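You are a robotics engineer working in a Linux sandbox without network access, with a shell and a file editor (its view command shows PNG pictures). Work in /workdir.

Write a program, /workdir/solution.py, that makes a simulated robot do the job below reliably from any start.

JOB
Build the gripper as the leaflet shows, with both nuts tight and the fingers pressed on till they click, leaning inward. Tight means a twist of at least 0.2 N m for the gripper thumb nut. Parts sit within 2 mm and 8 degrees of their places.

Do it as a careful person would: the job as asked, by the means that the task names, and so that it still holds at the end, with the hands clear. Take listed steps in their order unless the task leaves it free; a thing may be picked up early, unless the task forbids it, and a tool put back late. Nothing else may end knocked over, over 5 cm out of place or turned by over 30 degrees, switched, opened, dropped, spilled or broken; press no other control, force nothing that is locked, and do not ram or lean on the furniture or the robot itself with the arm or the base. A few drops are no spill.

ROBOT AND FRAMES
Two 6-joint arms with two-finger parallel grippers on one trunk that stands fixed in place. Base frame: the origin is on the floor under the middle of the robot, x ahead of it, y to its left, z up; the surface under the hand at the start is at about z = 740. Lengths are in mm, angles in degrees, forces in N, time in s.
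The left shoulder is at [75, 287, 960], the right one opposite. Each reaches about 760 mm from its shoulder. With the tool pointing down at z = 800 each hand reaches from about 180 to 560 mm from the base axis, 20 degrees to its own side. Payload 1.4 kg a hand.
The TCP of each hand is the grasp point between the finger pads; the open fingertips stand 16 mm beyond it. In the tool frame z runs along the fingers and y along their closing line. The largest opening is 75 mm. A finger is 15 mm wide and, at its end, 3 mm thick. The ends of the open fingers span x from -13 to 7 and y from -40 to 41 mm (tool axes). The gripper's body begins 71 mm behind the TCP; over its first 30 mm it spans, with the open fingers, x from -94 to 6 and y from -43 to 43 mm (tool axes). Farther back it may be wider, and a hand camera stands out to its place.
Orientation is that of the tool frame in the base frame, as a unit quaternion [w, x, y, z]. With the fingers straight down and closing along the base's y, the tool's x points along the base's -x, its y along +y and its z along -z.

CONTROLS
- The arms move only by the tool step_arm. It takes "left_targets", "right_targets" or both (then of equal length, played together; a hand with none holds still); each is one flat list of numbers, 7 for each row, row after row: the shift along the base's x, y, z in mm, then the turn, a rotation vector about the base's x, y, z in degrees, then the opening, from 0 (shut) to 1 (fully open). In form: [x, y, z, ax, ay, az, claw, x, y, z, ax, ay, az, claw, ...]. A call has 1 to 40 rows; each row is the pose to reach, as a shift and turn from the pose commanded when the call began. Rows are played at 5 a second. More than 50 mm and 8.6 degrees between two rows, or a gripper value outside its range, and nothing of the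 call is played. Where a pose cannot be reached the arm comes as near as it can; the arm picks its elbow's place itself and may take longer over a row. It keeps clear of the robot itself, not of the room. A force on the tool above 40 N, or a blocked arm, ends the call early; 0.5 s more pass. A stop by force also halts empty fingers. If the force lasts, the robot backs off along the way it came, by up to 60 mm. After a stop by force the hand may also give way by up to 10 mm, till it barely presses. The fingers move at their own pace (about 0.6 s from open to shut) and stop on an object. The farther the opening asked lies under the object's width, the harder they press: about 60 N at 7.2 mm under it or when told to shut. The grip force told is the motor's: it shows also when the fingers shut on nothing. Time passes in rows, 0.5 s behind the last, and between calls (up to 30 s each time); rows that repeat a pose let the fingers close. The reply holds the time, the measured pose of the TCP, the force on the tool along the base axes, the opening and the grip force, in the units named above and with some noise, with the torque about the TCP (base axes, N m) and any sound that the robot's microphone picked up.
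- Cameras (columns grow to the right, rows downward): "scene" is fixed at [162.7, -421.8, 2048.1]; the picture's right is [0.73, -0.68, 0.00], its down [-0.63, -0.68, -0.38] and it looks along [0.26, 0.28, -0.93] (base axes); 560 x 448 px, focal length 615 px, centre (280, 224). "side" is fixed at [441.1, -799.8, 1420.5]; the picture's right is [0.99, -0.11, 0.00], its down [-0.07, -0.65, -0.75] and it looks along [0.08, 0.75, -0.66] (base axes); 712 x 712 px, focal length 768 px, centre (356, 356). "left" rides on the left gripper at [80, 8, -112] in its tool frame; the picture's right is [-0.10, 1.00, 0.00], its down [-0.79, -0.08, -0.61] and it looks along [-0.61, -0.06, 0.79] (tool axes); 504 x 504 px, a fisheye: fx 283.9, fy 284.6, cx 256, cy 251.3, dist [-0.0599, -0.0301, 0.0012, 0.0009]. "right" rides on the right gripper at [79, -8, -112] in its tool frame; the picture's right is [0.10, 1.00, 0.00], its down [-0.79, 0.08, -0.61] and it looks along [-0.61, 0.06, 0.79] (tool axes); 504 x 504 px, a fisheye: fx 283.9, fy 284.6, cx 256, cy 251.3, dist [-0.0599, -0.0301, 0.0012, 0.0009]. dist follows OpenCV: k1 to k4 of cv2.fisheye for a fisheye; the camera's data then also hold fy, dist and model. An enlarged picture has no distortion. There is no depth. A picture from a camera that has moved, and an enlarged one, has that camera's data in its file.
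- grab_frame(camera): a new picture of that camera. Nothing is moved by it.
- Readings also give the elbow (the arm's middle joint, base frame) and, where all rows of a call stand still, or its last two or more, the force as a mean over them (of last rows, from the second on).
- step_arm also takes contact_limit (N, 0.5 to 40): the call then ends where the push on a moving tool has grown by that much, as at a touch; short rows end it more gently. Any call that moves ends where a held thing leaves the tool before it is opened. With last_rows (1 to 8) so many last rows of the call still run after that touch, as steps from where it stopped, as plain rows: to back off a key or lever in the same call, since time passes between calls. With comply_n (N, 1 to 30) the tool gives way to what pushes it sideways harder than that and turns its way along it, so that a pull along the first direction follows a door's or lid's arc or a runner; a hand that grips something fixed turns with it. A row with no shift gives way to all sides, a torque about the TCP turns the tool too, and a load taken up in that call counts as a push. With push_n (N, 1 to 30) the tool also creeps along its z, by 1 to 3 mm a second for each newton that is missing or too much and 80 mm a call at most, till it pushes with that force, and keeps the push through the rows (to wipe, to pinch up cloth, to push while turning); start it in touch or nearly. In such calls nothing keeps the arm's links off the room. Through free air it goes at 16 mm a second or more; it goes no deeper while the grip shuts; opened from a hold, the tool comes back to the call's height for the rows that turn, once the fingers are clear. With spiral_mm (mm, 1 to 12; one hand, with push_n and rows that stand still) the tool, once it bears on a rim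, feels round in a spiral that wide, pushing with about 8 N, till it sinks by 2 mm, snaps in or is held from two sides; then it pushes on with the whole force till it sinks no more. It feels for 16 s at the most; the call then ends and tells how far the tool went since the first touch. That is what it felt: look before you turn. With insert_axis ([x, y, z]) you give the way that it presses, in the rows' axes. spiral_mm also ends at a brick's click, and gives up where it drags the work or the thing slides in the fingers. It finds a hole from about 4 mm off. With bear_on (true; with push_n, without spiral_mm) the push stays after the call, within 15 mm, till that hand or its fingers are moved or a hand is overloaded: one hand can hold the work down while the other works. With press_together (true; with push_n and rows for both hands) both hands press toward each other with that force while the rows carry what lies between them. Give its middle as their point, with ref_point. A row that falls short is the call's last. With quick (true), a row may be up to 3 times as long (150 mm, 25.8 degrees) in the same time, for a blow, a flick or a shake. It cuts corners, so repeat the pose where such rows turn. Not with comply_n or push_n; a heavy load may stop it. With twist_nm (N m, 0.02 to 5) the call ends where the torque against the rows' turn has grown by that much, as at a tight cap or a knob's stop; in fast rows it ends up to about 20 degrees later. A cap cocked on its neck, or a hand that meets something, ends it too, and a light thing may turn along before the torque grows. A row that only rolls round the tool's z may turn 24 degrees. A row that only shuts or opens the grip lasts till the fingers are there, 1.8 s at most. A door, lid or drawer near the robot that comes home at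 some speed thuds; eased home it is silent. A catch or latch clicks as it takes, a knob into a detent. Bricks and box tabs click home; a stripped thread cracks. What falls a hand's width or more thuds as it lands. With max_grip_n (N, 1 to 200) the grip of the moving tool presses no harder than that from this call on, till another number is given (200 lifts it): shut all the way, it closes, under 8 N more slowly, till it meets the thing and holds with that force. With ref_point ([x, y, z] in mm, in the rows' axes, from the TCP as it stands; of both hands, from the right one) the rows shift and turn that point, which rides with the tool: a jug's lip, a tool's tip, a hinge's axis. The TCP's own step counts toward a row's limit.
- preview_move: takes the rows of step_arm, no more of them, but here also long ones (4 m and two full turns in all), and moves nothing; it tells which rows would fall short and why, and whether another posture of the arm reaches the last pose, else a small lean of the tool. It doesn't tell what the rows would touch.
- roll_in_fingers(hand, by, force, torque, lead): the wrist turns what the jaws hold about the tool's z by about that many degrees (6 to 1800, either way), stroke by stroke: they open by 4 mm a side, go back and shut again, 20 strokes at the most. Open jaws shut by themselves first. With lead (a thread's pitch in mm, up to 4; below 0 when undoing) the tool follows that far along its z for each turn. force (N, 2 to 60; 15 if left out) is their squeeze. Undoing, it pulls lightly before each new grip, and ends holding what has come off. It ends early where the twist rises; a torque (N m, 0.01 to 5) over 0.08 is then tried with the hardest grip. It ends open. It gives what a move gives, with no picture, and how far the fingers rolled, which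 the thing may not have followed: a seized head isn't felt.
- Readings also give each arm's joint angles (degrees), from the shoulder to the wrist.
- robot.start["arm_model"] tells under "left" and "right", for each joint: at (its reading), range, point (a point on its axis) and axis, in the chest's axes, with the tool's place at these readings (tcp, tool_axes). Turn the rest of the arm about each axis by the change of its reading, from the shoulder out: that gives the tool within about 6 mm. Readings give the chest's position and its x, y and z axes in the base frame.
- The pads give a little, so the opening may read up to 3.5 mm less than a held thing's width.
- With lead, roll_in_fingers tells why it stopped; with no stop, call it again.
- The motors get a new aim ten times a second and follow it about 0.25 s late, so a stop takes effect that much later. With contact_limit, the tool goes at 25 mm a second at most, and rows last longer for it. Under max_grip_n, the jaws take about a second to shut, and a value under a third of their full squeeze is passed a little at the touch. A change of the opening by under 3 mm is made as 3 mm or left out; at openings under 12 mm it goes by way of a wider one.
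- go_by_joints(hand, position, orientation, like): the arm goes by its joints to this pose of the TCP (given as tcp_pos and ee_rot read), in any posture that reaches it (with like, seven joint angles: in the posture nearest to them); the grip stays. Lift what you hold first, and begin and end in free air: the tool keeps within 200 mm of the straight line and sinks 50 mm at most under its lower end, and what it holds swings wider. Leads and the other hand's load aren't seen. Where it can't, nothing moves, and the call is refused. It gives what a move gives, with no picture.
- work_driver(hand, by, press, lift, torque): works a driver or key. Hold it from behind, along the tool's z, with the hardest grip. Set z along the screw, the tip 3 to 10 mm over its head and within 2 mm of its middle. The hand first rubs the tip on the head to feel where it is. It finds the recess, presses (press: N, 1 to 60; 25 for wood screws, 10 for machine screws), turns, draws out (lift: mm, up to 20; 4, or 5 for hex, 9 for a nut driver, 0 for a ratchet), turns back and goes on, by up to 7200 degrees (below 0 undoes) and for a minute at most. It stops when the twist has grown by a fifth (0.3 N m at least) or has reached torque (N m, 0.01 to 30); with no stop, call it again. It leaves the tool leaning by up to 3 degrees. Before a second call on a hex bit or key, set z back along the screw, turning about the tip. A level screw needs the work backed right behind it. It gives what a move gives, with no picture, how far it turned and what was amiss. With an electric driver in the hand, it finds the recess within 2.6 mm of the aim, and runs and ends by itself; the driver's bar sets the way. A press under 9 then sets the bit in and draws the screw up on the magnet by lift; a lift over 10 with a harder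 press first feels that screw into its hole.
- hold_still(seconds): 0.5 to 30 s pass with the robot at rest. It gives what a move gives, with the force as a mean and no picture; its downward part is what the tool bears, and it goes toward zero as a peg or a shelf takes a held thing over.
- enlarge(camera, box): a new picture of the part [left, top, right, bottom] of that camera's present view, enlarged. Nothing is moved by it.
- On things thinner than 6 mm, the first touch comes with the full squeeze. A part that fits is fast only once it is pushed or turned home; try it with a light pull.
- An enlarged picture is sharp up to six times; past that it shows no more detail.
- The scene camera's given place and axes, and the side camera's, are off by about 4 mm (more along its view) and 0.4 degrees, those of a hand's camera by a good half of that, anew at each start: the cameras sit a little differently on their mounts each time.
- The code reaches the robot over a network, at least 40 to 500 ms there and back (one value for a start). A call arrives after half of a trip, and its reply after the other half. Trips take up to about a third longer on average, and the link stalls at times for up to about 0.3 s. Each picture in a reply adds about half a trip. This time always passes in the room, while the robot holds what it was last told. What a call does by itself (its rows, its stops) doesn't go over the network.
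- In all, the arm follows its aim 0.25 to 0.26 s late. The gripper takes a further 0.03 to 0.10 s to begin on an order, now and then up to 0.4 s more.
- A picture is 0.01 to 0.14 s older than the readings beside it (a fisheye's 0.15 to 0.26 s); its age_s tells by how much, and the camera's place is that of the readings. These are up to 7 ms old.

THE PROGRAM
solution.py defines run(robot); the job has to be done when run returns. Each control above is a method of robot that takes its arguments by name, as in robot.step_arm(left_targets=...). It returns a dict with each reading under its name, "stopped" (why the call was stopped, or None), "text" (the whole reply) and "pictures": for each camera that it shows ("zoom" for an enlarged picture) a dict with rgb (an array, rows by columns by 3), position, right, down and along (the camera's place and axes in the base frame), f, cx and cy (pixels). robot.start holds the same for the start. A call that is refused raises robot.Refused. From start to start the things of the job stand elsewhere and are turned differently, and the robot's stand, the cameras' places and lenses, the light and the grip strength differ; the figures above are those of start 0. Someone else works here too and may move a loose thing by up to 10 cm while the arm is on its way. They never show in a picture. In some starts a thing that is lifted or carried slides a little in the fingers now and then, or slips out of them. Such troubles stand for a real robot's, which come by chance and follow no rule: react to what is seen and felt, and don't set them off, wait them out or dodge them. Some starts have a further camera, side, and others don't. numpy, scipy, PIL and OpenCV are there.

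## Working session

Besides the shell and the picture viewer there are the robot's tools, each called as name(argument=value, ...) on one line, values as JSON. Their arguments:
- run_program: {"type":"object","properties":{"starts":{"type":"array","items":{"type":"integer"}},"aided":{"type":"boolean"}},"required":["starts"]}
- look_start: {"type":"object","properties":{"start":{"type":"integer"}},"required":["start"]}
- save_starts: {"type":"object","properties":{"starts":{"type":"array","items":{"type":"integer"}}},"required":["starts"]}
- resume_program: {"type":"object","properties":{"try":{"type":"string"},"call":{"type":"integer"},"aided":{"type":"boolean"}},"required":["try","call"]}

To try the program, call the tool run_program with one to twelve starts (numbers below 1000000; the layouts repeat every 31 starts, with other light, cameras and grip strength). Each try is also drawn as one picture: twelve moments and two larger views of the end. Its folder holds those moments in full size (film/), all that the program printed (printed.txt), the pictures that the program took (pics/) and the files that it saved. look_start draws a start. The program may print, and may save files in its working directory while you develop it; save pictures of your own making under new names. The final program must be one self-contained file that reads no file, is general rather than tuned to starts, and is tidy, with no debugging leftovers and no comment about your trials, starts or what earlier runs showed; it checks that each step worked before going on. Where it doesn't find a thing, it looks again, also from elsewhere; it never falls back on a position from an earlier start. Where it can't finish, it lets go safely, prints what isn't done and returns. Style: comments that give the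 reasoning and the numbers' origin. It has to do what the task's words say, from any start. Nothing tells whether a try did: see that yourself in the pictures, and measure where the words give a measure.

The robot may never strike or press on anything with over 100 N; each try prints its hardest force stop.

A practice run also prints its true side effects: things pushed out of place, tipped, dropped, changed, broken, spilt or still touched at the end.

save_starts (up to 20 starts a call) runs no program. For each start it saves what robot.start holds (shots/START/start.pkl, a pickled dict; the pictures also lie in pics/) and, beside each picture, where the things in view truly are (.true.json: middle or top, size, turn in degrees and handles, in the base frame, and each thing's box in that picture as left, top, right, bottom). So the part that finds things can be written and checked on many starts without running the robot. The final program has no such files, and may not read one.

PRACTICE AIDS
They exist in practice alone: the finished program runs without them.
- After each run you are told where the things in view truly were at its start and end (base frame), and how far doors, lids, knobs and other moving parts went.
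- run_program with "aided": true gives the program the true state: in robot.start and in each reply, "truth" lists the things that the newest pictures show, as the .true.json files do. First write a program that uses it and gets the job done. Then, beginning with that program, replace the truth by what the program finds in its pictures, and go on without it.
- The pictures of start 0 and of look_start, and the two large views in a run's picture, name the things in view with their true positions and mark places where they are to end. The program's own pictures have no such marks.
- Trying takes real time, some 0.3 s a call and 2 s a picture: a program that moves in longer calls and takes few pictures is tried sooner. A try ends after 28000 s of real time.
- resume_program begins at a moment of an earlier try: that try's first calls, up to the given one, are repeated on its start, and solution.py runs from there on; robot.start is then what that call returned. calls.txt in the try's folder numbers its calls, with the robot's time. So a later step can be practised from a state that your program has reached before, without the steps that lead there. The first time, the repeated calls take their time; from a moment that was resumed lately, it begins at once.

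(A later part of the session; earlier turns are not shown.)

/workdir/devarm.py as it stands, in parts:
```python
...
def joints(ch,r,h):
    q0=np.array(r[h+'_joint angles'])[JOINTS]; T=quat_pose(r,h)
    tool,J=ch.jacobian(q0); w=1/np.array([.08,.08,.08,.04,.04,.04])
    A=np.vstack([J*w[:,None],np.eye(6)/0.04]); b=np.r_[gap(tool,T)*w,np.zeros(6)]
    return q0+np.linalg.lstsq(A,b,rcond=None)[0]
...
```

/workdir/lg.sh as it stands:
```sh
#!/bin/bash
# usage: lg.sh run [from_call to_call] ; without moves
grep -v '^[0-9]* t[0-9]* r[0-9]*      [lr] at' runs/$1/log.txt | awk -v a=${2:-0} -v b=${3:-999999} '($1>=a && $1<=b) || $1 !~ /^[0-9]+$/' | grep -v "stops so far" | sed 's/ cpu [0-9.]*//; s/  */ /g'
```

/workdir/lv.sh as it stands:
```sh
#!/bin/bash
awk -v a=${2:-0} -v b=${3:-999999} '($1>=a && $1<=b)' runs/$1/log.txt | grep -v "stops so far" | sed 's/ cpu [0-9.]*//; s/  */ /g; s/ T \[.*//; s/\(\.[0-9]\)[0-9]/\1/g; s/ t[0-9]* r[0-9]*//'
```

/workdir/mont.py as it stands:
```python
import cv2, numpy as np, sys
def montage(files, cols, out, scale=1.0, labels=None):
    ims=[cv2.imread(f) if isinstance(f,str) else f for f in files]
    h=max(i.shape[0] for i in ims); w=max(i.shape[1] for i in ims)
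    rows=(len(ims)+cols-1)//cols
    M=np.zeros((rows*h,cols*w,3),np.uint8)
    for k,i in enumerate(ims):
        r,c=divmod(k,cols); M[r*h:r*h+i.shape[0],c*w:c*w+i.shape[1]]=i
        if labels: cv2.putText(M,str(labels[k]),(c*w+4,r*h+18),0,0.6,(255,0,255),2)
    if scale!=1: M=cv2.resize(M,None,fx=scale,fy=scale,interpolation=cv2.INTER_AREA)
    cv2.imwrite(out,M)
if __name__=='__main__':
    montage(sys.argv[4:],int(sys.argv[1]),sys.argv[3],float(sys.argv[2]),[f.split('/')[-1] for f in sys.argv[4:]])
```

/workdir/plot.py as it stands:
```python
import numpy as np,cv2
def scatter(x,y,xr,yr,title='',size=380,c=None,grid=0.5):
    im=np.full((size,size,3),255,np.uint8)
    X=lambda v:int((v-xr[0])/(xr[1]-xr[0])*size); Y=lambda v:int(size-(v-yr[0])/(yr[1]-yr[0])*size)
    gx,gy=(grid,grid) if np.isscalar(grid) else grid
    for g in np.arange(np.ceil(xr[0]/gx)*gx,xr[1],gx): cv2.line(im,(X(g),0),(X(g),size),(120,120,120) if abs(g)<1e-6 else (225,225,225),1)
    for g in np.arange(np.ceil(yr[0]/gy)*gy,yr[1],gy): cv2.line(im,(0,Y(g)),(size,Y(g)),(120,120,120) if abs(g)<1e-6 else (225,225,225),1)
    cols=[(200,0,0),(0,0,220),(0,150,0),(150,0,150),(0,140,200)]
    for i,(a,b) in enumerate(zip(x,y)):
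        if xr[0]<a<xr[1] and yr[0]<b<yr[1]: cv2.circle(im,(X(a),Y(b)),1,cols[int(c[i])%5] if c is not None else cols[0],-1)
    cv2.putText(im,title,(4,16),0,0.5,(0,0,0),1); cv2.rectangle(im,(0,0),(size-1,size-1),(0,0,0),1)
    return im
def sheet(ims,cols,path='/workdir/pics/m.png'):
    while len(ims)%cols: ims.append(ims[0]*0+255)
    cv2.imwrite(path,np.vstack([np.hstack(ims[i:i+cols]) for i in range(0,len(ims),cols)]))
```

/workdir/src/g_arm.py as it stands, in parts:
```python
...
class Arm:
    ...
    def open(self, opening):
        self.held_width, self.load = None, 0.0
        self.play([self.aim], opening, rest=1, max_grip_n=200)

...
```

run_program(starts=[0], aided=true)

```text
start 0: the program ran to its end; ended at 143 s after 157 calls; force stops 0; side effects: none; picture: runs/026_start0/film.png
truly, at the start (base frame, mm): gripper body middle [520.0, -96.0, 784.0], turned -83.0 degrees; servo motor middle [548.0, 89.0, 770.0], turned -91.0 degrees; guide frame middle [622.0, 153.0, 752.0], turned -91.0 degrees; brass pinion middle [530.0, 170.0, 749.0], turned 75.0 degrees; slotted cover middle [622.0, -345.0, 755.0], turned -90.0 degrees; brass spacer middle [551.0, 234.0, 750.0], turned -91.0 degrees; toothed slider middle [484.0, 177.0, 759.0], turned -91.0 degrees; rubber fingertip middle [474.0, -381.0, 757.0], turned -96.0 degrees; brass spacer middle [483.0, 236.0, 750.0], turned -91.0 degrees; toothed slider middle [482.0, 89.0, 759.0], turned -91.0 degrees; rubber fingertip middle [542.0, -350.0, 757.0], turned 145.0 degrees; gripper thumb nut middle [519.0, -390.0, 751.0], turned 5.0 degrees; gripper finger middle [545.0, -277.0, 772.0], turned -90.0 degrees; gripper thumb nut middle [531.0, -434.0, 751.0], turned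 12.0 degrees; gripper finger middle [480.0, -266.0, 754.0], turned 22.0 degrees; gripper drive tray middle [555.0, 154.0, 746.0], turned -91.0 degrees
truly, at the end (base frame, mm): gripper body middle [520.0, -96.0, 784.0], turned -83.0 degrees; servo motor middle [548.0, 89.0, 770.0], turned -91.0 degrees; guide frame middle [622.0, 153.0, 752.0], turned -91.0 degrees; brass pinion middle [530.0, 170.0, 749.0], turned 75.0 degrees; slotted cover middle [622.0, -345.0, 755.0], turned -90.0 degrees; brass spacer middle [551.0, 234.0, 750.0], turned -91.0 degrees; toothed slider middle [484.0, 177.0, 759.0], turned -91.0 degrees; rubber fingertip middle [474.0, -381.0, 757.0], turned -96.0 degrees; brass spacer middle [483.0, 236.0, 750.0], turned -91.0 degrees; toothed slider middle [482.0, 89.0, 759.0], turned -91.0 degrees; rubber fingertip middle [542.0, -350.0, 757.0], turned 145.0 degrees; gripper thumb nut middle [519.0, -390.0, 751.0], turned 5.0 degrees; gripper finger middle [545.0, -277.0, 772.0], turned -90.0 degrees; gripper thumb nut middle [531.0, -434.0, 751.0], turned 12.0 degrees; gripper finger middle [480.0, -266.0, 754.0], turned 22.0 degrees; gripper drive tray middle [555.0, 154.0, 746.0], turned -91.0 degrees
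Trouble("the left arm doesn't reach there")
calls 157 real 80 cpu 1
```

```bash
cd /workdir; head -12 runs/026_start0/log.txt | cut -c1-700; grep -E "ANN|TEXT" runs/026_start0/log.txt | cut -c1-250; python - <<'E'
import re,numpy as np
from plot import *
R=np.array([[float(x) for x in re.findall(r'-?\d+\.?\d*',l.split('RAMP')[1])] for l in open('runs/026_start0/log.txt') if 'RAMP' in l])
ims=[]
for j in (1,2,3):
    r=R[R[:,0]==j]; im=None
    x=np.tile(r[:,1],3); y=np.r_[r[:,3],r[:,4],r[:,5]]; c=np.repeat([0,1,2],len(r))
    im=scatter(x,y,(-2,2),(-2,2),'ramp j%d (blue j1 red j2 green j3)'%j,500,c)
    ims.append(cv2.erode(im,np.ones((2,2))))
sheet(ims,3)
E
```

```text
1 t2 r1      l at [319.10 100.70 934.61] moved [64.60 2.30 -82.29 0.32 -0.41 -59.11] aim+ [65.52 1.63 -86.90] lead [0.93 -0.68 -4.61] w 75.0 F [-0.50 1.00 2.10] T [0.07 0.03 0.04]
2 t4 r2 GBJ lead [0.33 0.54 -0.47 -0.48 0.26 0.40] time_s: 3.5 | left_tcp_pos: [318.7, 43.9, 872.0] | left_ee_rot: [-0.004, 0.501, 0.866, -0.001] | left_wrist_force: [-5.0, 6.3, -0.8] | left_wrist_torque: [0.02, 0.05, -0.07] | left_width: 75.0 | left_gripper_force: 0.0 | left_joint angles: [46.3, 33.5, 0.0, 86.0, 60.9, 89.7, -13.8] | left_elbow: [174.1, 179.9, 1180.0] | right_tcp_pos: [298.2, -149.4, 1008.5] | right_ee_rot: [0.002, -0.001, 1.0, 0.006] | right_wrist_force: [0.9, 0.5, 0.5] | right_wrist_torque: [0.02, 0.02, -0.02] | right_width: 75.0 | right_gripper_force: 0.0 | right_joint angles: [27.8, 10.3, 0.0, 86.7, 82.5, 89.4, 27.7] | right_elbow: [120.1, -269.0, 1219.9
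3 t5 r2      l at [318.60 43.74 871.97] moved [-0.09 -0.11 0.00 -0.04 0.03 -0.00] aim+ [0.00 0.00 0.00] lead [1.43 -3.72 -1.97] w 75.0 F [-2.70 4.30 0.00] T [0.00 0.01 -0.04]
3 t5 r2 after [0.33 0.55 -0.47 -0.47 0.30 0.40]
4 t6 r3 GBJ lead [0.33 0.55 -0.47 -0.47 0.30 0.40] time_s: 5.7 | left_tcp_pos: [318.6, 43.8, 872.0] | left_ee_rot: [-0.004, 0.501, 0.866, -0.002] | left_wrist_force: [-3.0, 3.2, -0.1] | left_wrist_torque: [-0.01, 0.0, -0.04] | left_width: 75.0 | left_gripper_force: 0.1 | left_joint angles: [46.3, 33.5, 0.0, 86.0, 60.9, 89.7, -13.8] | left_elbow: [174.1, 179.9, 1180.0] | right_tcp_pos: [298.2, -149.3, 1008.5] | right_ee_rot: [0.002, -0.001, 1.0, 0.006] | right_wrist_force: [-0.6, -0.5, 0.2] | right_wrist_torque: [0.0, -0.05, 0.01] | right_width: 75.0 | right_gripper_force: 0.0 | right_joint angles: [27.8, 10.3, 0.0, 86.7, 82.5, 89.4, 27.7] | right_elbow: [120.1, -269.0, 1219.
5 t7 r3 GBJ lead [0.22 0.81 0.03 -0.27 0.09 0.42] time_s: 6.6 | left_tcp_pos: [320.4, 41.8, 870.1] | left_ee_rot: [0.0, 0.502, 0.865, -0.001] | left_wrist_force: [-0.7, 1.0, 0.7] | left_wrist_torque: [-0.01, 0.07, -0.05] | left_width: 75.0 | left_gripper_force: 0.0 | left_joint angles: [46.4, 33.7, 0.0, 86.0, 60.2, 89.9, -13.8] | left_elbow: [174.9, 180.1, 1179.9] | right_tcp_pos: [298.1, -149.2, 1008.5] | right_ee_rot: [0.002, -0.001, 1.0, 0.006] | right_wrist_force: [-0.6, -1.1, -0.4] | right_wrist_torque: [0.03, -0.01, -0.01] | right_width: 75.0 | right_gripper_force: 0.0 | right_joint angles: [27.8, 10.4, 0.0, 86.7, 82.5, 89.4, 27.7] | right_elbow: [120.1, -269.0, 1219.
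6 t8 r4      l at [319.63 41.54 870.43] moved [-0.74 -0.23 0.35 0.04 0.07 -0.06] aim+ [0.98 -1.03 5.14] lead [0.39 -1.51 -0.43] w 75.0 F [-1.20 1.30 -0.50] T [-0.01 0.01 -0.06]
6 t8 r4 after [0.12 0.34 -0.43 0.10 0.11 0.38]
7 t9 r4 RAMP 1 0.15 [-0.14 -0.34 0.43 -0.13 -0.12 -0.38]
8 t10 r5 RAMP 1 0.30 [-0.17 -0.30 0.44 0.03 -0.19 -0.40]
9 t10 r5 RAMP 1 0.45 [-0.16 -0.30 0.41 -0.08 -0.18 -0.39]
10 t11 r6 RAMP 1 0.60 [-0.15 -0.30 0.45 -0.17 -0.18 -0.38]
152 t138 r77 ANN 0 [-0.05 -0.22 -0.42 0.38 -0.02 -0.22] [1.02 -0.43 3.08 -0.20 -0.16 -0.18]
154 t140 r78 ANN 0 [-0.00 -0.15 -0.65 0.31 0.02 -0.21] [1.86 -1.60 3.43 -0.34 -0.35 -0.21]
156 t142 r80 ANN 0 [-0.38 -0.06 -0.34 -0.22 -0.03 -0.65] [4.04 -0.11 1.36 -0.46 -0.40 -0.28]
157 t143 r80   TEXT left hand out of reach, approached as far as the arm can: row 1 (row 1: the arm would meet the other arm; short by 4.0 mm and 0.0 degrees)
```

View /workdir/pics/m.png

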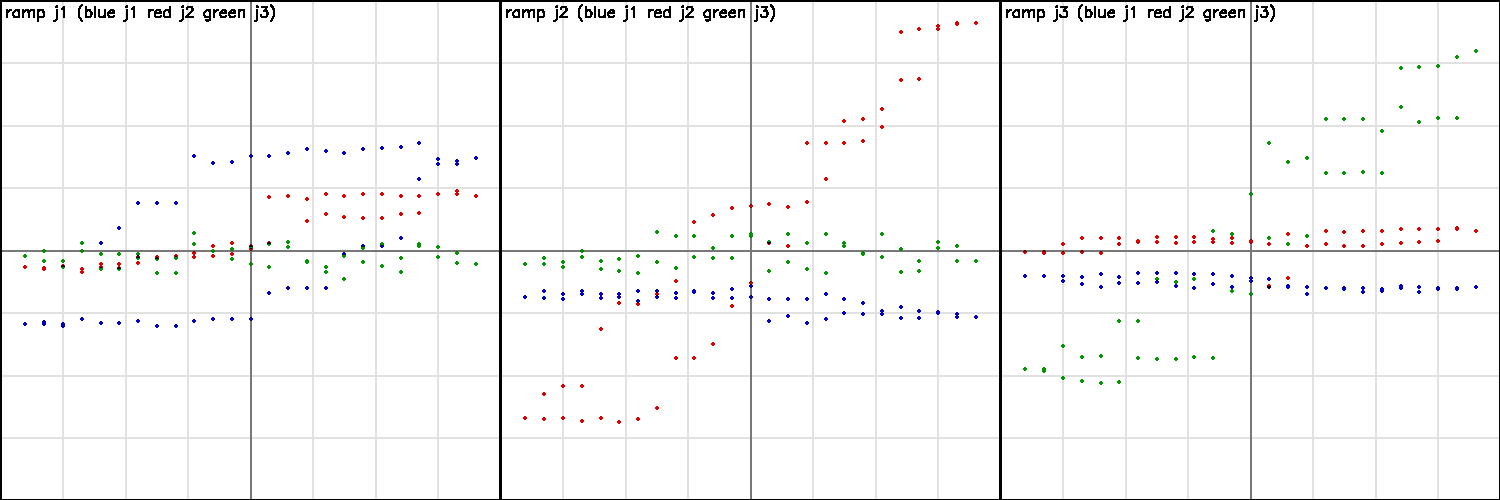

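```bash
cd /workdir; grep "RAMP 2" runs/026_start0/log.txt | cut -d' ' -f6- | awk '{printf "%s %s %s %s | ", $1,$3,$4,$5; if(NR%4==0) print ""}'
```

```text
0.15 -0.56 0.06 -0.16 | 0.30 -0.52 0.04 -0.09 | 0.45 -0.58 0.39 -0.15 | 0.60 -0.55 0.57 -0.18 | 
0.75 -0.50 0.86 0.06 | 0.90 -0.51 0.88 -0.03 | 1.05 -0.51 0.99 -0.05 | 1.20 -0.54 1.36 -0.17 | 
1.35 -0.54 1.37 -0.16 | 1.50 -0.49 1.77 0.07 | 1.65 -0.53 1.82 -0.08 | 1.80 -0.53 1.82 -0.08 | 
1.65 -0.51 1.81 0.04 | 1.50 -0.50 1.80 0.02 | 1.35 -0.48 1.77 -0.08 | 1.20 -0.45 1.75 0.01 | 
1.05 -0.48 1.13 0.13 | 0.90 -0.42 1.05 -0.02 | 0.75 -0.39 1.04 0.04 | 0.60 -0.35 0.86 0.13 | 
0.45 -0.39 0.86 0.06 | 0.30 -0.39 0.35 0.13 | 0.15 -0.39 0.37 0.07 | 0.00 -0.37 0.36 0.12 | 
-0.15 -0.38 0.34 0.12 | -0.30 -0.38 0.28 0.02 | -0.45 -0.33 0.23 0.12 | -0.60 -0.38 -0.24 0.12 | 
-0.75 -0.32 -0.35 0.15 | -0.90 -0.40 -0.43 -0.18 | -1.05 -0.37 -0.42 -0.16 | -1.20 -0.35 -0.63 -0.08 | 
-1.35 -0.32 -1.08 0.00 | -1.50 -0.39 -1.08 -0.09 | -1.65 -0.38 -1.15 -0.06 | -1.80 -0.37 -1.34 -0.11 | 
-1.65 -0.32 -1.35 -0.11 | -1.50 -0.35 -1.34 -0.13 | -1.35 -0.35 -1.36 -0.05 | -1.20 -0.38 -1.34 -0.15 | 
-1.05 -0.35 -1.37 -0.07 | -0.90 -0.32 -1.35 -0.04 | -0.75 -0.37 -1.26 -0.09 | -0.60 -0.34 -0.86 -0.14 | 
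-0.45 -0.32 -0.86 -0.05 | -0.30 -0.34 -0.75 -0.06 | -0.15 -0.31 -0.44 -0.06 | 0.00 -0.28 -0.26 0.13 | 
```

```bash
cd /workdir; ./lg.sh 025_start993 724 745 | grep -E "PLAN|STOP" | cut -c1-250; ./lv.sh 025_start993 730 742 | sed -E 's/ sd \[.*//' | cut -c1-170; python - <<'E'
import numpy as np
np.set_printoptions(precision=1,suppress=True,linewidth=200)
for run,a,b in (('025_start993',731,742),('025_start994',380,390)):
    d=np.loadtxt('/workdir/runs/%s/joints.txt'%run)
    for r in d[(d[:,0]>=a)&(d[:,0]<=b)]: print(int(r[0]),r[3:9],r[9:15]-r[3:9])
E
./lg.sh 025_start994 362 391 | grep -E "PLAN|STOP" | cut -c1-250; ./lv.sh 025_start994 378 390 | sed -E 's/ sd \[.*//' | cut -c1-170
```

```text
732 t806 r1265 PLAN cover right cost 30.81 width 21.50 goal None tilt 10.00 10.00
742 t832 r1292 STOP stopped in row 3 (right hand): the arm was blocked (hand on something outside); the commanded pose is now the measured one
730 l at [318.9 -25.8 864.0] moved [-0.1 0.4 4.4 -0.0 -0.0 0.0] aim+ [-0.5 0.5 4.3] lead [1.4 -1.4 9.9] w 28.1 F [-0.1 -0.4 -2.1]
731 m155 body +7 q 0.6 n 478 d [0.1 0.2 0.0 0.0 0.0 0.0]
731 m156 slider +0 q 0.6 n 358 d [0.2 0.2 -0.0 -0.0 0.1 -0.0]
731 m157 slider +0 q 0.6 n 340 d [-0.2 -0.0 -0.0 -0.0 0.0 -0.0]
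732 m158 slider +0 q 0.6 n 358 d [0.0 -0.0 -0.0 -0.0 0.0 -0.0]
732 BUILT slider True [0.2 0.1 -0.0 -0.0 0.2 -0.0] False
732 CHECKPOINT 732 step 8 cover 1
732 PLAN cover right cost 30.8 width 21.5 goal None tilt 10.0 10.0
733 l at [287.9 355.0 989.3] moved [-31.1 381.1 125.1 0.1 -0.7 102.7] aim+ [-37.8 390.7 113.4] lead [-4.7 0.7 0.9] w 28.1 F [3.6 0.4 1.6]
734 r at [616.7 -315.6 808.8] moved [400.7 165.8 -178.9 -12.8 -5.0 138.1] aim+ [391.4 138.1 -199.8] lead [-4.1 -0.0 -7.9] w 37.9 F [4.9 0.1 1.2]
735 m159 cover +0 q 0.7 n 297 d [8.9 6.2 -2.6 0.0 0.1 -0.2]
736 r at [613.2 -312.8 790.3] moved [-2.1 3.8 -19.2 -0.1 2.6 0.3] aim+ [4.2 5.2 -7.7] lead [4.6 1.6 2.9] w 37.9 F [-2.9 -0.6 0.1]
737 r at [618.3 -308.7 776.7] moved [5.1 4.1 -13.5 -0.0 0.4 0.2] aim+ [7.3 3.1 -3.3] lead [7.6 0.9 12.9] w 37.9 F [5.7 0.6 -2.7]
738 r at [612.1 -307.9 768.6] moved [-6.2 0.7 -8.0 -0.0 1.1 0.0] aim+ [-17.7 -0.3 -23.0] lead [-4.6 -0.2 -3.1] w 37.9 F [6.1 -0.2 -1.0]
739 r at [591.3 -309.3 740.0] moved [-20.7 -1.4 -28.6 -0.4 5.8 0.0] aim+ [-15.8 -0.9 -22.6] lead [1.1 0.0 0.8] w 37.9 F [5.3 -0.5 -1.8]
740 r at [618.1 -308.2 757.9] moved [26.8 1.1 17.9 -1.4 -6.5 0.2] aim+ [-30.1 -1.2 -43.3] lead [-56.5 -1.7 -58.4] w 37.6 F [2.9 0.0 12.6]
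741 r at [611.3 -308.9 768.1] moved [-6.8 -0.7 10.2 -0.6 1.6 0.1] aim+ [-29.9 -1.0 -23.1] lead [-78.8 -2.2 -91.8] w 37.4 F [-1.3 1.5 24.3]
742 STOP stopped in row 3 (right hand): the arm was blocked (hand on something outside); the commanded pose is now the measured one
742 r at [627.5 -306.6 770.6] moved [16.1 2.2 2.4 -1.5 -4.5 1.0] aim+ [96.5 3.8 93.0] lead [0.0 0.0 0.0] w 37.9 F [-10.1 -0.1 4.0]
742 TROUBLE the right arm was stopped: stopped in row 3 (right hand): the arm was blocked (hand on something outside); the commanded pose is now the measured one
742 CHECKPOINT 742 trouble
733 [-11.5   0.7 102.3  76.9  92.2  -5.9] [-0.4 -0.8  0.6  0.4 -0.   0. ]
734 [  1.8  70.   35.5  69.5  90.5 -84.3] [ 0.1 -0.1  1.9 -0.9  0.1 -0.3]
736 [  2.2  74.9  29.8  73.1  90.5 -84.3] [ 0.2 -1.4  2.3 -2.4  0.2  0.1]
737 [  2.6  81.7  19.1  77.3  90.6 -84. ] [ 0.1 -3.7  4.7 -3.5  0.2  0.2]
738 [  2.7  79.8  24.6  74.8  90.6 -84. ] [ 0.1 -0.2  1.1  0.1  0.2  0.2]
739 [  2.7  84.9  20.5  79.7  90.6 -84.1] [ 0.1 -0.9  1.6 -1.2  0.2  0.3]
740 [  3.2  84.   18.8  75.7  92.6 -84. ] [-0.4  5.2  3.8  4.3 -1.6  0.2]
741 [  3.4  85.7  13.1  81.6  93.1 -84.1] [-0.7  5.8 11.7  0.5 -2.7  0.3]
742 [  4.   80.1  24.8  71.   95.  -84.9] [0. 0. 0. 0. 0. 0.]
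380 [ 3.7 74.2 35.5 59.1 80.8 93.1] [-0.2  3.1 -5.3  3.4  0.4  0.4]
381 [ 3.7 74.7 34.6 59.3 80.8 93.1] [-0.2  3.2 -5.1  3.4  0.5  0.4]
382 [ 3.8 75.7 34.3 59.3 80.7 93.2] [-0.2  2.3 -4.6  3.2  0.6  0.4]
384 [ 3.8 75.6 32.8 59.9 80.8 93.3] [-0.2  4.2 -6.8  4.6  0.6  0.3]
385 [ 3.7 76.  31.8 60.7 80.8 93.2] [-0.   4.1 -5.9  4.1  0.8  0.4]
386 [ 3.7 77.1 31.  61.5 80.8 93.4] [-0.   3.2 -4.8  3.1  0.8  0.3]
387 [ 3.8 77.1 31.2 61.4 80.8 93.4] [ 0.   3.5 -5.7  3.6  0.8  0.3]
388 [ 3.9 77.1 31.5 60.9 80.8 93.5] [ 0.   4.  -7.   4.6  0.9  0.3]
389 [ 4.  77.  31.6 60.9 80.8 93.6] [-0.   4.7 -8.3  5.2  0.9  0.3]
390 [ 3.8 77.9 31.7 61.8 80.7 93.6] [0. 0. 0. 0. 0. 0.]
368 t350 r496 PLAN frame left cost 10.81 width 58.00 goal 1 tilt 10.76 10.84
390 t375 r523 STOP stopped in row 1 (left hand): the force on the tool passed its limit at 40 N (the readings are from after the stop); the commanded pose is now the measured one
378 m69 frame +0 q 0.8 n 354 d [3.9 0.0 0.3 0.1 -0.0 0.0]
379 l at [601.6 205.9 776.4] moved [0.3 0.1 -4.8 0.0 0.1 0.1] aim+ [1.7 -0.0 -5.3] lead [0.8 3.3 -4.1] w 74.4 F [-12.9 -0.1 1.0]
380 l at [603.3 205.8 774.7] moved [1.7 -0.0 -1.6 0.0 -0.2 -0.0] aim+ [1.4 -0.1 -2.9] lead [0.4 3.0 -5.3] w 74.4 F [-16.2 0.7 0.7]
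381 l at [605.7 205.6 774.7] moved [2.3 -0.2 -0.0 -0.0 -0.4 -0.0] aim+ [0.4 -0.0 -2.1] lead [-0.7 3.3 -7.2] w 74.4 F [-15.5 1.0 1.8]
382 l at [603.8 205.5 767.2] moved [-1.8 -0.1 -7.4 -0.0 0.6 0.0] aim+ [-0.9 0.0 -2.0] lead [0.5 3.9 -1.3] w 74.4 F [6.1 1.0 2.4]
383 m70 frame +0 q 0.8 n 335 d [2.7 -0.3 1.7 0.0 -0.0 0.0]
384 l at [606.4 206.1 772.4] moved [5.6 0.6 7.2 0.2 -1.2 0.1] aim+ [1.9 -0.1 -0.0] lead [-2.3 4.1 -9.5] w 74.4 F [-14.2 0.9 1.7]
385 l at [606.6 205.8 774.3] moved [0.1 -0.2 1.8 -0.0 0.0 -0.0] aim+ [-1.4 -0.4 -2.5] lead [-3.7 2.4 -12.7] w 74.4 F [-5.3 -0.1 0.4]
386 l at [603.7 206.2 767.8] moved [-2.9 0.3 -6.4 0.0 1.0 0.2] aim+ [-1.5 -0.3 -3.4] lead [-2.0 2.5 -8.9] w 74.4 F [5.2 -0.5 0.9]
387 l at [603.4 206.3 767.5] moved [-0.3 0.0 -0.2 0.0 0.0 0.0] aim+ [0.2 -0.5 -0.0] lead [-1.4 2.1 -8.2] w 74.4 F [6.7 0.3 1.1]
388 l at [603.4 206.4 766.6] moved [0.0 0.1 -0.9 -0.0 -0.0 0.0] aim+ [0.4 -0.6 -0.0] lead [-1.4 2.5 -7.1] w 74.4 F [-11.4 0.7 1.1]
389 l at [603.0 206.6 766.0] moved [-0.4 0.2 -0.6 0.0 0.1 0.1] aim+ [0.3 -0.6 -0.0] lead [-0.6 2.7 -7.0] w 74.4 F [-16.4 1.3 1.6]
390 STOP stopped in row 1 (left hand): the force on the tool passed its limit at 40 N (the readings are from after the stop); the commanded pose is now the measured one
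390 l at [598.1 206.3 758.7] moved [-4.9 -0.3 -7.2 -0.0 1.3 0.0] aim+ [-6.1 -1.4 -2.1] lead [0.0 0.0 0.0] w 74.4 F [3.7 -0.6 -0.8]
390 TROUBLE the left arm was stopped: stopped in row 1 (left hand): the force on the tool passed its limit at 40 N (the readings are from after the stop); the commanded p
390 CHECKPOINT 390 trouble
```

```bash
cd /workdir; for r in 992 993 994 995; do echo == $r; grep -E " (stroke True|more|NUT END) " runs/025_start$r/log.txt | sed -E 's/ t[0-9]+ r[0-9]+//' | awk '$2=="more"{printf "%.0f:%s ",$3,$4; next}{print ""; print}' | cut -c1-220; done; ./lv.sh 025_start993 1650 1790 | grep -E " w [12][0-9]\." | awk '{for(i=1;i<=NF;i++) if($i=="w") print $(i+1)}' | uniq | head; ./lv.sh 025_start993 1860 1930 | grep -E "press" | head -5; grep -h "heard" runs/025_start99*/log.txt | sed -E 's/^[0-9]+ t[0-9]+ r[0-9]+//' | sort | uniq -c
```

```text
== 992

1581 stroke True 2169.39 -0.13 [-2.00 -1.10 0.30]
2170:0.30 2173:0.40 2176:0.36 2178:0.59 2182:0.48 2184:0.45 
1607 NUT END [-0.01 0.00 -6.92] 2184.11 body [316.87 -2.80] 89.03

1762 stroke True 2200.66 -0.08 [-3.20 -0.90 -2.30]
2201:0.30 2204:0.38 2207:0.49 2210:0.60 
1785 NUT END [-0.26 -0.45 -7.14] 2209.95 body [321.62 -20.46] 63.04
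== 993

1092 stroke True 2183.44 -0.03 [-3.50 -4.40 -1.40]
2185:0.20 2187:0.30 2190:0.34 2192:0.35 2195:0.46 2198:0.45 2201:0.48 2204:0.49 2207:0.29 2210:0.27 2213:0.39 2216:0.41 2220:0.42 2222:0.43 2226:0.44 2229:0.38 
1126 NUT END [1.75 0.04 -9.99] 2228.72 body [318.34 -16.47] 76.74

1344 stroke True 2176.68 -0.08 [-2.30 -2.20 -0.70]
2177:0.27 2180:0.35 2182:0.46 2185:0.49 2188:0.55 
1367 NUT END [-0.03 -0.29 -8.06] 2187.95 body [317.20 -16.23] 69.52
== 994

1005 stroke True 2172.61 -0.01 [-2.10 -4.30 -0.20]
2173:0.43 2176:0.47 2179:0.52 2181:0.47 
1028 NUT END [0.06 0.22 -7.66] 2181.34 body [305.94 7.57] 92.18

1189 stroke True 2182.62 -0.16 [-2.90 -1.70 -0.30]
2184:0.46 2186:0.36 2189:0.50 2192:0.50 2194:0.45 
1213 NUT END [-0.04 -0.09 -7.39] 2194.38 body [306.58 6.83] 90.07
== 995

1350 stroke True 2180.86 -0.14 [-5.90 -5.30 -2.40]
2182:0.19 2185:0.31 2187:0.37 2190:0.44 2193:0.38 2196:0.52 2198:0.57 
1377 NUT END [0.03 -0.04 -6.90] 2198.45 body [320.27 2.24] 91.58

1530 stroke True 2186.16 -0.16 [-4.10 -1.50 0.00]
2187:0.22 2190:0.24 2193:0.14 2196:0.33 2198:0.29 2201:0.37 2204:0.37 2206:0.44 2209:0.60 2212:0.48 
1558 NUT END [-0.20 -0.25 -6.72] 2211.67 body [321.63 -0.01] 88.31
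20.2
1893 press 17.3 [0.3 0.4 -0.2 0.0 -0.0 0.0] 20.6
1894 press 19.2 [0.3 0.1 -0.5 0.0 -0.1 0.0] 20.6
1895 press 20.8 [0.0 -0.0 -0.3 0.4 -0.3 0.0] 20.6
1896 press 22.2 [-0.0 -0.2 -0.5 0.6 -0.6 0.0] 20.6
      4    TEXT heard: snap
```

```bash
cd /workdir; cat src/c_view.py; sed -n 120,190p src/b_shape.py
```

```text
from b_shape import *
# ---------------------------------------------------------------------------------------------
# Pictures, and the fit of shapes to the edges in them
# ---------------------------------------------------------------------------------------------
class Picture:
    """A picture with its lens. Points are given to it in the camera's frame (right, down, along)."""

    def __init__(self, data):
        self.rgb = np.asarray(data["rgb"])
        self.size = np.array(self.rgb.shape[1::-1])
        axes = np.c_[data["right"], data["down"], data["along"]]
        self.told = pose(data["position"], Rotation.from_matrix(axes).as_matrix())
        self.focal = np.array([data["f"], data.get("fy", data["f"])], float)
        # The given centre counts from the picture's corner, pixel numbers from a pixel's middle.
        self.centre = np.array([data["cx"], data["cy"]], float) - 0.5
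        self.dist = data.get("dist")
        self.is_fisheye = data.get("model") == "fisheye"
        self._tones, self._maps = None, {}

    def project(self, points):
        flat = points[..., :2] / np.maximum(points[..., 2:], 1e-3)
        if self.is_fisheye:
            radius = np.maximum(np.linalg.norm(flat, axis=-1, keepdims=True), 1e-9)
            angle = np.arctan(radius)
            flat = flat / radius * angle * np.polyval([*self.dist[::-1], 1], angle ** 2)
        return flat * self.focal + self.centre

    def shows(self, pixels, margin=3):
        inside = np.all((pixels >= margin) & (pixels <= self.size - 1 - margin), -1)
        if self.is_fisheye:      # its picture is round
            inside &= np.linalg.norm((pixels - self.centre) / self.focal, axis=-1) < 0.9
        return inside

    def rays(self, pixels):
        """For a picture without distortion."""
        flat = (np.asarray(pixels, float) - self.centre) / self.focal
        return np.concatenate([flat, np.ones_like(flat[..., :1])], -1)

    @property
    def tones(self):
        """Brightness and two colour differences. The offset of 25 keeps the grain of dark parts
        down where a slope is taken as a share of the brightness."""
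        if self._tones is None:
            r, g, b = cv2.split(self.rgb.astype(np.float32))
            tones = cv2.merge([(r + g + b) / 3 + 25, 0.8 * (r - g), 0.8 * (b - g)])
            self._tones = cv2.GaussianBlur(tones, (0, 0), 0.7)
        return self._tones

    def edge_maps(self, shrink):
        """For eight directions, how sure an edge across it is (0 to 1), in the shrunk picture."""
        if shrink not in self._maps:
            small = cv2.resize(self.tones, None, fx=1 / shrink, fy=1 / shrink,
                               interpolation=cv2.INTER_AREA)
            gx, gy = (cv2.Sobel(small, cv2.CV_32F, *d, scale=1 / 8) for d in ((1, 0), (0, 1)))
            xx, xy, yy = ((a * b).sum(2) / small[..., 0] ** 2
                          for a, b in ((gx, gx), (gx, gy), (gy, gy)))
            maps = []
            for angle in np.arange(8) * np.pi / 8:
                c, s = np.float32(np.cos(angle)), np.float32(np.sin(angle))
                across = np.sqrt(np.maximum(c * c * xx + 2 * c * s * xy + s * s * yy, 0))
                along = np.sqrt(np.maximum(s * s * xx - 2 * c * s * xy + c * c * yy, 0))
                step = np.maximum(across - 1.5 * along, 0)
                sure = step ** 2 / (step ** 2 + 0.02 ** 2)
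                # Less what is usual round there: a patch full of edges matches nothing in special.
                maps.append(cv2.GaussianBlur(sure, (0, 0), 0.7) - 0.7 * cv2.blur(sure, (11, 11)))
            self._maps[shrink] = np.array(maps)
        return self._maps[shrink]

    def find_edges(self, pixels, normals, reach):
        """The peaks of the colour's slope along each normal, within reach pixels:
        their offsets and strengths (0 to 1), both of shape (points, candidates)."""
        steps = np.arange(-reach - 2, reach + 3, dtype=np.float32)
        tangents = normals[:, ::-1] * [1, -1]
        profile = 0
        for aside in (-1.5, 0, 1.5):
            at = (pixels + aside * tangents)[:, None] + steps[:, None] * normals[:, None]
            profile = profile + cv2.remap(self.tones, at.astype(np.float32), None, cv2.INTER_LINEAR,
                                          borderMode=cv2.BORDER_REPLICATE) / 3
        slope = np.linalg.norm(profile[:, 2:] - profile[:, :-2], axis=2) / 2
        before, here, after = slope[:, :-2], slope[:, 1:-1], slope[:, 2:]
        is_peak = (here > before) & (here >= after)
        offsets = steps[2:-2] + 0.5 * (before - after) / np.minimum(before - 2 * here + after, -1e-6)
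        here = here / profile[:, 2:-2, 0]
        strengths = here ** 2 / (here ** 2 + 0.015 ** 2) * (0.6 + 0.4 * here / (here + 0.08))
        return np.where(is_peak, offsets, 0), strengths * is_peak


class Edges:
    """The edges of some shapes that a picture should show.

    parts is a list of (shape, pose) in one frame, which lies at where in the camera's frame.
    screens, in the camera's frame, only hide; they are grown by margin, being less sure."""

    def __init__(self, picture, where, parts, screens=(), margin=1.0, most=500):
        eye = inv(where)[:3, 3]
        found = []
        for number, (shape, place) in enumerate(parts):
            points, keen, faces = shape.edge_points(apply(inv(place), eye))
            found.append(np.c_[apply(place, points), shape.tangents @ place[:3, :3].T,
                               apply(place, keen), np.full(len(points), number),
                               np.arange(len(points))][faces])
        found = np.vstack(found)
        ahead = apply(where, found[:, :3])
        found = found[picture.shows(picture.project(ahead)) & (ahead[:, 2] > 20)
                      & (unit(ahead)[:, 2] > 0.35)]
        found = found[np.linspace(0, len(found) - 1, min(len(found), 2 * most)).astype(int)]
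        self.in_frame = len(found)
        for group, frame, grow in ((parts, np.eye(4), -0.3), (screens, where, margin)):
            for shape, place in group:
                back = inv(place) @ frame
                found = found[~shape.hides(apply(back, eye), apply(back, found[:, 6:9]), grow)]
        # An edge seen nearly end on gives no direction.
        found = found[np.abs(np.sum(unit(found[:, :3] - eye) * found[:, 3:6], 1)) < 0.97]
        self.picture, self.points, self.tangents = picture, found[:, :3], found[:, 3:6]
        self.part, self.index = found[:, 9], found[:, 10]

    def __len__(self):
        return len(self.points)

    def project(self, where):
        """Their pixels and their normals in the picture."""
        pixels = self.picture.project(apply(where, self.points))
        along = self.picture.project(apply(where, self.points + 0.1 * self.tangents)) - pixels
        return pixels, unit(along[:, ::-1] * [1, -1])

    def rates(self, where, normals, about):
        """Pixels along the normals for each mm and degree that the shapes move in their frame."""
        pixels = self.picture.project(apply(where, self.points))
        per_mm = np.stack([np.sum((self.picture.project(apply(where, self.points + 0.01 * axis))
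                                   - pixels) * normals, 1) / 0.01 for axis in (X, Y, Z)], 1)
        return np.c_[per_mm, np.radians(np.cross(self.points - about, per_mm))]

    def match(self, where, spread):
        """For each edge, the offset in pixels to the picture's edge that is likely the same,
        when they are some spread pixels apart, and how much to trust it (0 to 1)."""
        pixels, normals = self.project(where)
        offsets, strengths = self.picture.find_edges(pixels, normals, int(np.ceil(2.5 * spread)))
        odds = strengths * np.exp(-0.5 * (offsets / spread) ** 2)
        total = odds.sum(1)
        offset = (odds * offsets).sum(1) / np.maximum(total, 1e-9)
        return offset, total / (total + 0.15), odds.max(1), normals

    def shift_scores(self, where, shrink, reach):
        """How well the edges match at each shift of up to reach pixels of the shrunk picture."""
        pixels, normals = self.project(where)
        maps = np.pad(self.picture.edge_maps(shrink), ((0, 0), (reach, reach), (reach, reach)))
        cells = np.round((pixels + 0.5) / shrink - 0.5).astype(int)
        cells = np.clip(cells, 0, np.array(maps.shape[:0:-1]) - 2 * reach - 1)
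        channels = np.round(np.arctan2(normals[:, 1], normals[:, 0]) / (np.pi / 8)).astype(int) % 8
        windows = np.lib.stride_tricks.sliding_window_view(maps, (2 * reach + 1,) * 2, (1, 2))
        return windows[channels, cells[:, 1], cells[:, 0]].mean(0)


class Fit:
    """A pose found in pictures. quality (0 to 1) is the share of its edges that were found."""

    def __init__(self, where, offset, information, quality, count):
        self.where, self.offset, self.information = where, offset, information
        self.quality, self.count = quality, count


def refine(pictures, where, parts, screens, doubt, about, offset=np.zeros(6), spreads=(4, 3, 2, 1.3)):
    """Pulls the parts onto the pictures' edges. The pictures are of one camera at one place.

    doubt is the 6 x 6 covariance of the parts' displacement from where, about that point."""
    prior = np.linalg.inv(doubt)
    information, quality = np.zeros((6, 6)), np.zeros(1)
    for number, spread in enumerate(spreads):
        if number in (0, len(spreads) - 1):
            now = where @ displaced(offset, about)
            seen = [e for e in (Edges(p, now, parts, screens) for p in pictures) if len(e) >= 6]
        for _ in range(2 if seen else 0):
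            now = where @ displaced(offset, about)
            information, pull, quality = np.zeros((6, 6)), np.zeros(6), []
            for edges in seen:
                miss, trust, sure, normals = edges.match(now, spread)
                rates = edges.rates(now, normals, about)
                # Neighbours on an edge share their errors, so many points count as some 60.
                trust = trust * min(1.0, 60 / len(edges)) / (0.4 * spread) ** 2
                information += rates.T @ (rates * trust[:, None])
                pull += rates.T @ (miss * trust)
                quality.append(sure)
            offset = offset + 1.2 * np.linalg.solve(information + prior, pull - prior @ offset)
            quality = np.concatenate(quality)
    return Fit(where @ displaced(offset, about), offset, information, float(quality.mean()),
               len(quality))


def locate(pictures, where, parts, screens, doubt, about, tries=3):
    """Like refine, but first searches all that the doubt allows, in the first picture."""
    picture = pictures[0]
    edges = Edges(picture, where, parts, screens, most=150)
    if len(edges) < 6:
        return Fit(where, np.zeros(6), np.zeros((6, 6)), 0.0, 0)
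    # What each of six independent one-sigma displacements does in the picture: a shift of the
    # whole, which is searched at once, and a rest, whose largest two ways are tried step by step.
    root = np.linalg.cholesky(doubt)
    flow = np.stack([edges.rates(where, np.tile(axis, (len(edges), 1)), about) @ root
                     for axis in np.eye(2)], 1)
    shift = flow.mean(0)
    unshift = shift.T @ np.linalg.inv(shift @ shift.T + 0.25 * np.eye(2))
    rest = (flow @ (np.eye(6) - unshift @ shift)).reshape(-1, 6) / np.sqrt(len(edges))
    _, sizes, ways = np.linalg.svd(rest, full_matrices=False)
    pixels, _ = edges.project(where)
    span = 3 * np.linalg.norm(shift, axis=1).max()
    shrink = int(np.clip(round(max(span / 30, np.ptp(pixels, axis=0).max() / 110)), 1, 5))
    reach = int(np.clip(span / shrink + 2, 3, 45))
    cells = np.stack(np.meshgrid(*[np.arange(-reach, reach + 1)] * 2), -1) * shrink
    counts = [int(min(limit, 2.6 * size / (1.3 * shrink))) for size, limit in zip(sizes, (6, 2))]
    peaks = []
    for a in np.arange(-counts[0], counts[0] + 1) * 2.6 / (counts[0] + 0.5):
        for b in np.arange(-counts[1], counts[1] + 1) * 2.6 / (counts[1] + 0.5):
            base = (np.eye(6) - unshift @ shift) @ (a * ways[0] + b * ways[1])
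            sigmas = base + cells @ unshift.T
            scores = edges.shift_scores(where @ displaced(root @ base, about), shrink, reach)
            scores = (scores - 0.004 * np.sum(sigmas ** 2, -1)).astype(np.float32)
            is_peak = scores >= cv2.dilate(scores, np.ones((5, 5)))
            for k in np.argsort(-scores[is_peak])[:2]:
                peaks.append((scores[is_peak][k], sigmas[is_peak][k]))
    peaks.sort(key=lambda peak: -peak[0])
    starts = []
    for score, sigmas in peaks:
        apart = [np.sqrt(np.mean((flow @ (sigmas - other)) ** 2)) for other in starts]
        if len(starts) < tries and score > 0.7 * peaks[0][0] and min(apart, default=99) > 2.5 * shrink:
            starts.append(sigmas)
    spreads = (2 * shrink + 2, 1.5 * shrink + 1.5, shrink + 1, 2, 1.3)
    fits = [refine(pictures, where, parts, screens, doubt, about, root @ sigmas, spreads)
            for sigmas in starts or [np.zeros(6)]]
    return max(fits, key=lambda fit: fit.quality - 0.003 * fit.offset @ np.linalg.solve(doubt, fit.offset))


            behind = middle + hole.normals * (hole.offsets - hole.normals @ middle + 0.2)[:, None]
            is_wall = self.contains(behind)
            self.walls.append((hole.normals[is_wall], hole.offsets[is_wall]))

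    def contains(self, points):
        inside = np.any([s.depth(points) > 0 for s in self.solids], 0)
        for hole in self.holes:
            inside &= hole.depth(points) < 0
        return inside

    def distance(self, points):
        """How far points lie outside, at least; negative inside."""
        outside = np.min([-s.depth(points) for s in self.solids], 0)
        for normals, offsets in self.walls:
            outside = np.maximum(outside, np.min(offsets - points @ normals.T, -1))
        return outside

    def hides(self, eye, points, grow=-0.3):
        """Which of the points can't be seen from the eye; both are in the shape's frame."""
        ways = points - eye
        hidden = np.zeros(len(points), bool)
        to_middle = self.middle - eye
        near = np.linalg.norm(np.cross(unit(ways), to_middle), axis=1) < self.radius + grow + 1
        if not near.any():
            return hidden
        ways = ways[near]
        voids = [hole.crossing(eye, ways, max(grow, 0) + 0.3) for hole in self.holes]
        for solid in self.solids:
            enter, leave = solid.crossing(eye, ways, grow)
            enter, leave = np.maximum(enter, 0), np.minimum(leave, 1)
            blocked = enter < leave
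            for void_enter, void_leave in voids:
                blocked &= (enter < void_enter) | (leave > void_leave)
            hidden[near] |= blocked
        return hidden

    def edge_points(self, eye):
        """Where each edge shows to an eye, where it would if not rounded, and if it faces the eye."""
        view = unit(eye - self.points)
        facing1, facing2 = np.sum(view * self.n1, 1), np.sum(view * self.n2, 1)
        grazing = unit(np.cross(self.tangents, view))
        outward = unit(self.n1 + self.n2)
        is_round = self.side != 0
        sign = np.where(is_round, self.side, np.sign(np.sum(grazing * outward, 1)))
        is_outline = is_round | ((facing1 > 0) != (facing2 > 0))
        # A rounded edge is a cylinder: its outline lies where the view grazes it.
        to_axis = outward / np.sum(outward * self.n1, 1, keepdims=True) * ~is_round[:, None]
        way = np.where(is_outline[:, None], grazing * sign[:, None], outward)
        points = self.points + self.radii[:, None] * (way - to_axis)
        # Within the outline, a well rounded edge shows only as a gleam, whose place shifts.
        faces = is_round | self.sharp | ((np.maximum(facing1, facing2) > 0.02)
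                                         & (is_outline | (self.radii < 1.1)))
        return points, np.where(is_round[:, None], points, self.points), faces


def clearance(these, those, enough=10.0):
    """The least gap between two lists of (shape, pose), or enough if it is wider."""
    least = enough
    for a, at_a in these:
        for b, at_b in those:
            b_in_a = inv(at_a) @ at_b
            if norm(apply(b_in_a, b.middle) - a.middle) > a.radius + b.radius + least:
                continue
            for one, other, place in ((a, b, b_in_a), (b, a, inv(b_in_a))):
                points = apply(place, other.skin)
                points = points[np.all(np.abs(points - one.middle) < one.half + least, 1)]
                if len(points):
                    least = min(least, one.distance(points).min())
    return least
```

```bash
cd /workdir; cat picmap.py v2.py; grep -hE "CHECKPOINT.*held tip| tip \+0 held|touched tip" runs/025_start994/log.txt | sed -E 's/ t[0-9]+ r[0-9]+//; s/ sd .*//' | cut -c1-110 | head -50
```

```text
import glob,os,json,cv2,numpy as np
def files(run):
    calls=[int(l.split()[0]) for l in open('/workdir/runs/%s/calls.txt'%run) if l.split()[-1] in('enlarge','grab_frame')]
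    fs=sorted((f for f in glob.glob('/workdir/runs/%s/pics/*.png'%run) if not os.path.basename(f).startswith('000_')),key=lambda f:int(os.path.basename(f).split('_')[0]))
    if len(calls)!=len(fs): print('picmap',len(calls),len(fs))
    return dict(zip(calls,fs))
def data(f):
    d=json.load(open(f[:-4]+'.json')); d['rgb']=cv2.cvtColor(cv2.imread(f),cv2.COLOR_BGR2RGB); return d
import sys,cv2,picmap
from mont import montage
ims=[]
for a in sys.argv[3:]:
    if '_' in a: m=picmap.files(a); continue
    im=cv2.resize(cv2.imread(m[int(a)]),(900,900),interpolation=cv2.INTER_CUBIC); cv2.putText(im,a,(5,25),0,0.9,(0,255,255),2); ims.append(im)
montage(ims,int(sys.argv[1]),'pics/m.png',float(sys.argv[2]))
1609   m336 tip +0 held q 0.61 n 72 d [-0.04 1.61 -1.63 -3.45 -0.25 -0.32]
1609 CHECKPOINT 1609 held tip
1612   m342 tip +0 held q 0.56 n 72 d [-0.00 0.08 -0.04 0.12 0.04 -0.04]
1617   m343 tip +0 held q 0.50 n 85 d [0.02 0.07 -0.09 0.14 0.03 -0.04]
1622   m346 tip +0 held q 0.51 n 85 d [0.08 0.05 -0.02 0.25 0.17 0.13]
1637   m349 tip +0 held q 0.64 n 47 d [-0.02 3.02 -4.84 -13.47 -0.08 -0.55]
1637 touched tip [1.40 1.14 13.60 -12.75 -0.42 -0.04]
1687   m362 tip +0 held q 0.61 n 71 d [0.51 0.63 0.60 0.96 1.15 -0.57]
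1687 CHECKPOINT 1687 held tip
1690   m369 tip +0 held q 0.60 n 57 d [-0.11 0.01 0.04 -0.09 0.15 -0.13]
1696   m370 tip +0 held q 0.62 n 57 d [-0.03 0.00 0.02 -0.07 0.04 -0.09]
1700   m373 tip +0 held q 0.53 n 57 d [-0.01 -0.00 0.00 -0.10 -0.07 -0.10]
1714   m376 tip +0 held q 0.55 n 66 d [-0.06 -0.20 0.37 -0.21 -0.45 -0.11]
1714 touched tip [0.92 -1.12 20.60 -0.38 -0.46 0.08]
1722   m379 tip +0 held q 0.54 n 60 d [0.03 -0.16 0.12 0.13 -0.23 0.02]
1722 touched tip [1.35 -0.67 20.63 -0.52 -0.92 -0.05]
1730   m382 tip +0 held q 0.56 n 87 d [-0.01 -0.66 1.18 -0.02 -0.50 -0.08]
1730 touched tip [1.53 -0.53 21.65 -0.22 -1.00 -0.14]
1738   m385 tip +0 held q 0.57 n 62 d [-0.03 0.40 -0.81 0.15 -0.02 -0.20]
1738 touched tip [1.51 0.78 20.56 0.03 -0.51 -0.12]
1746   m388 tip +0 held q 0.60 n 67 d [-0.02 0.06 -0.07 0.13 -0.18 -0.27]
1746 touched tip [1.68 1.18 20.14 0.49 -0.70 -0.73]
1754   m397 tip +0 held q 0.65 n 56 d [-0.03 0.21 -0.33 -0.05 -0.00 -0.11]
1760   m398 tip +0 held q 0.67 n 71 d [-0.04 0.02 -0.05 -0.09 -0.10 -0.13]
1768   m401 tip +0 held q 0.62 n 56 d [-0.00 0.02 -0.01 -0.04 -0.05 -0.02]
1782   m404 tip +0 held q 0.57 n 70 d [-0.06 0.02 0.15 -0.67 -0.04 0.24]
1782 touched tip [0.69 -0.64 20.35 -1.11 -0.09 -0.13]
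1790   m407 tip +0 held q 0.60 n 71 d [0.00 -0.07 -0.03 0.55 -0.08 -0.17]
1790 touched tip [0.76 0.05 20.05 -0.30 -0.21 -0.29]
1798   m410 tip +0 held q 0.61 n 64 d [0.10 0.06 -0.12 0.08 -0.68 -0.51]
1798 touched tip [1.01 1.03 19.48 0.41 -0.82 -0.57]
1807   m413 tip +0 held q 0.58 n 65 d [0.07 0.09 -0.17 0.14 0.32 0.32]
1807 touched tip [1.61 1.28 19.41 0.65 -0.50 0.24]
1814   m416 tip +0 held q 0.59 n 59 d [-0.18 0.28 -0.38 -0.54 0.43 0.19]
1814 touched tip [1.40 1.11 19.18 0.11 0.56 0.17]
1822   m425 tip +0 held q 0.61 n 56 d [0.00 0.01 0.00 0.18 -0.04 0.00]
1829   m426 tip +0 held q 0.64 n 71 d [-0.04 -0.02 0.02 -0.05 0.12 0.07]
1834   m429 tip +0 held q 0.55 n 66 d [-0.02 -0.05 0.07 -0.02 0.02 0.06]
1847   m432 tip +0 held q 0.54 n 56 d [-0.02 0.22 -0.27 -0.24 0.03 -0.01]
1847 touched tip [0.87 0.50 18.93 0.02 -0.52 -0.12]
1855   m435 tip +0 held q 0.64 n 61 d [0.05 -0.35 2.04 -7.54 -0.43 -0.02]
1855 touched tip [1.45 -1.71 20.73 -7.62 -1.12 0.04]
1864   m438 tip +0 held q 0.53 n 78 d [0.06 1.21 -1.55 -0.92 0.29 0.32]
1864 touched tip [1.56 -0.71 18.90 -1.73 -0.21 0.23]
1872   m441 tip +0 held q 0.60 n 63 d [0.11 -0.16 -0.46 7.54 0.44 0.16]
1872 touched tip [1.90 0.80 18.36 7.06 0.06 0.15]
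1880   m444 tip +0 held q 0.58 n 65 d [0.00 -0.40 0.10 0.97 0.29 0.23]
1880 touched tip [2.78 -0.14 18.33 2.27 -0.16 0.48]
1955   m455 tip +0 held q 0.58 n 88 d [0.45 -0.88 0.62 -1.29 -0.21 0.15]
1955 CHECKPOINT 1955 held tip
```

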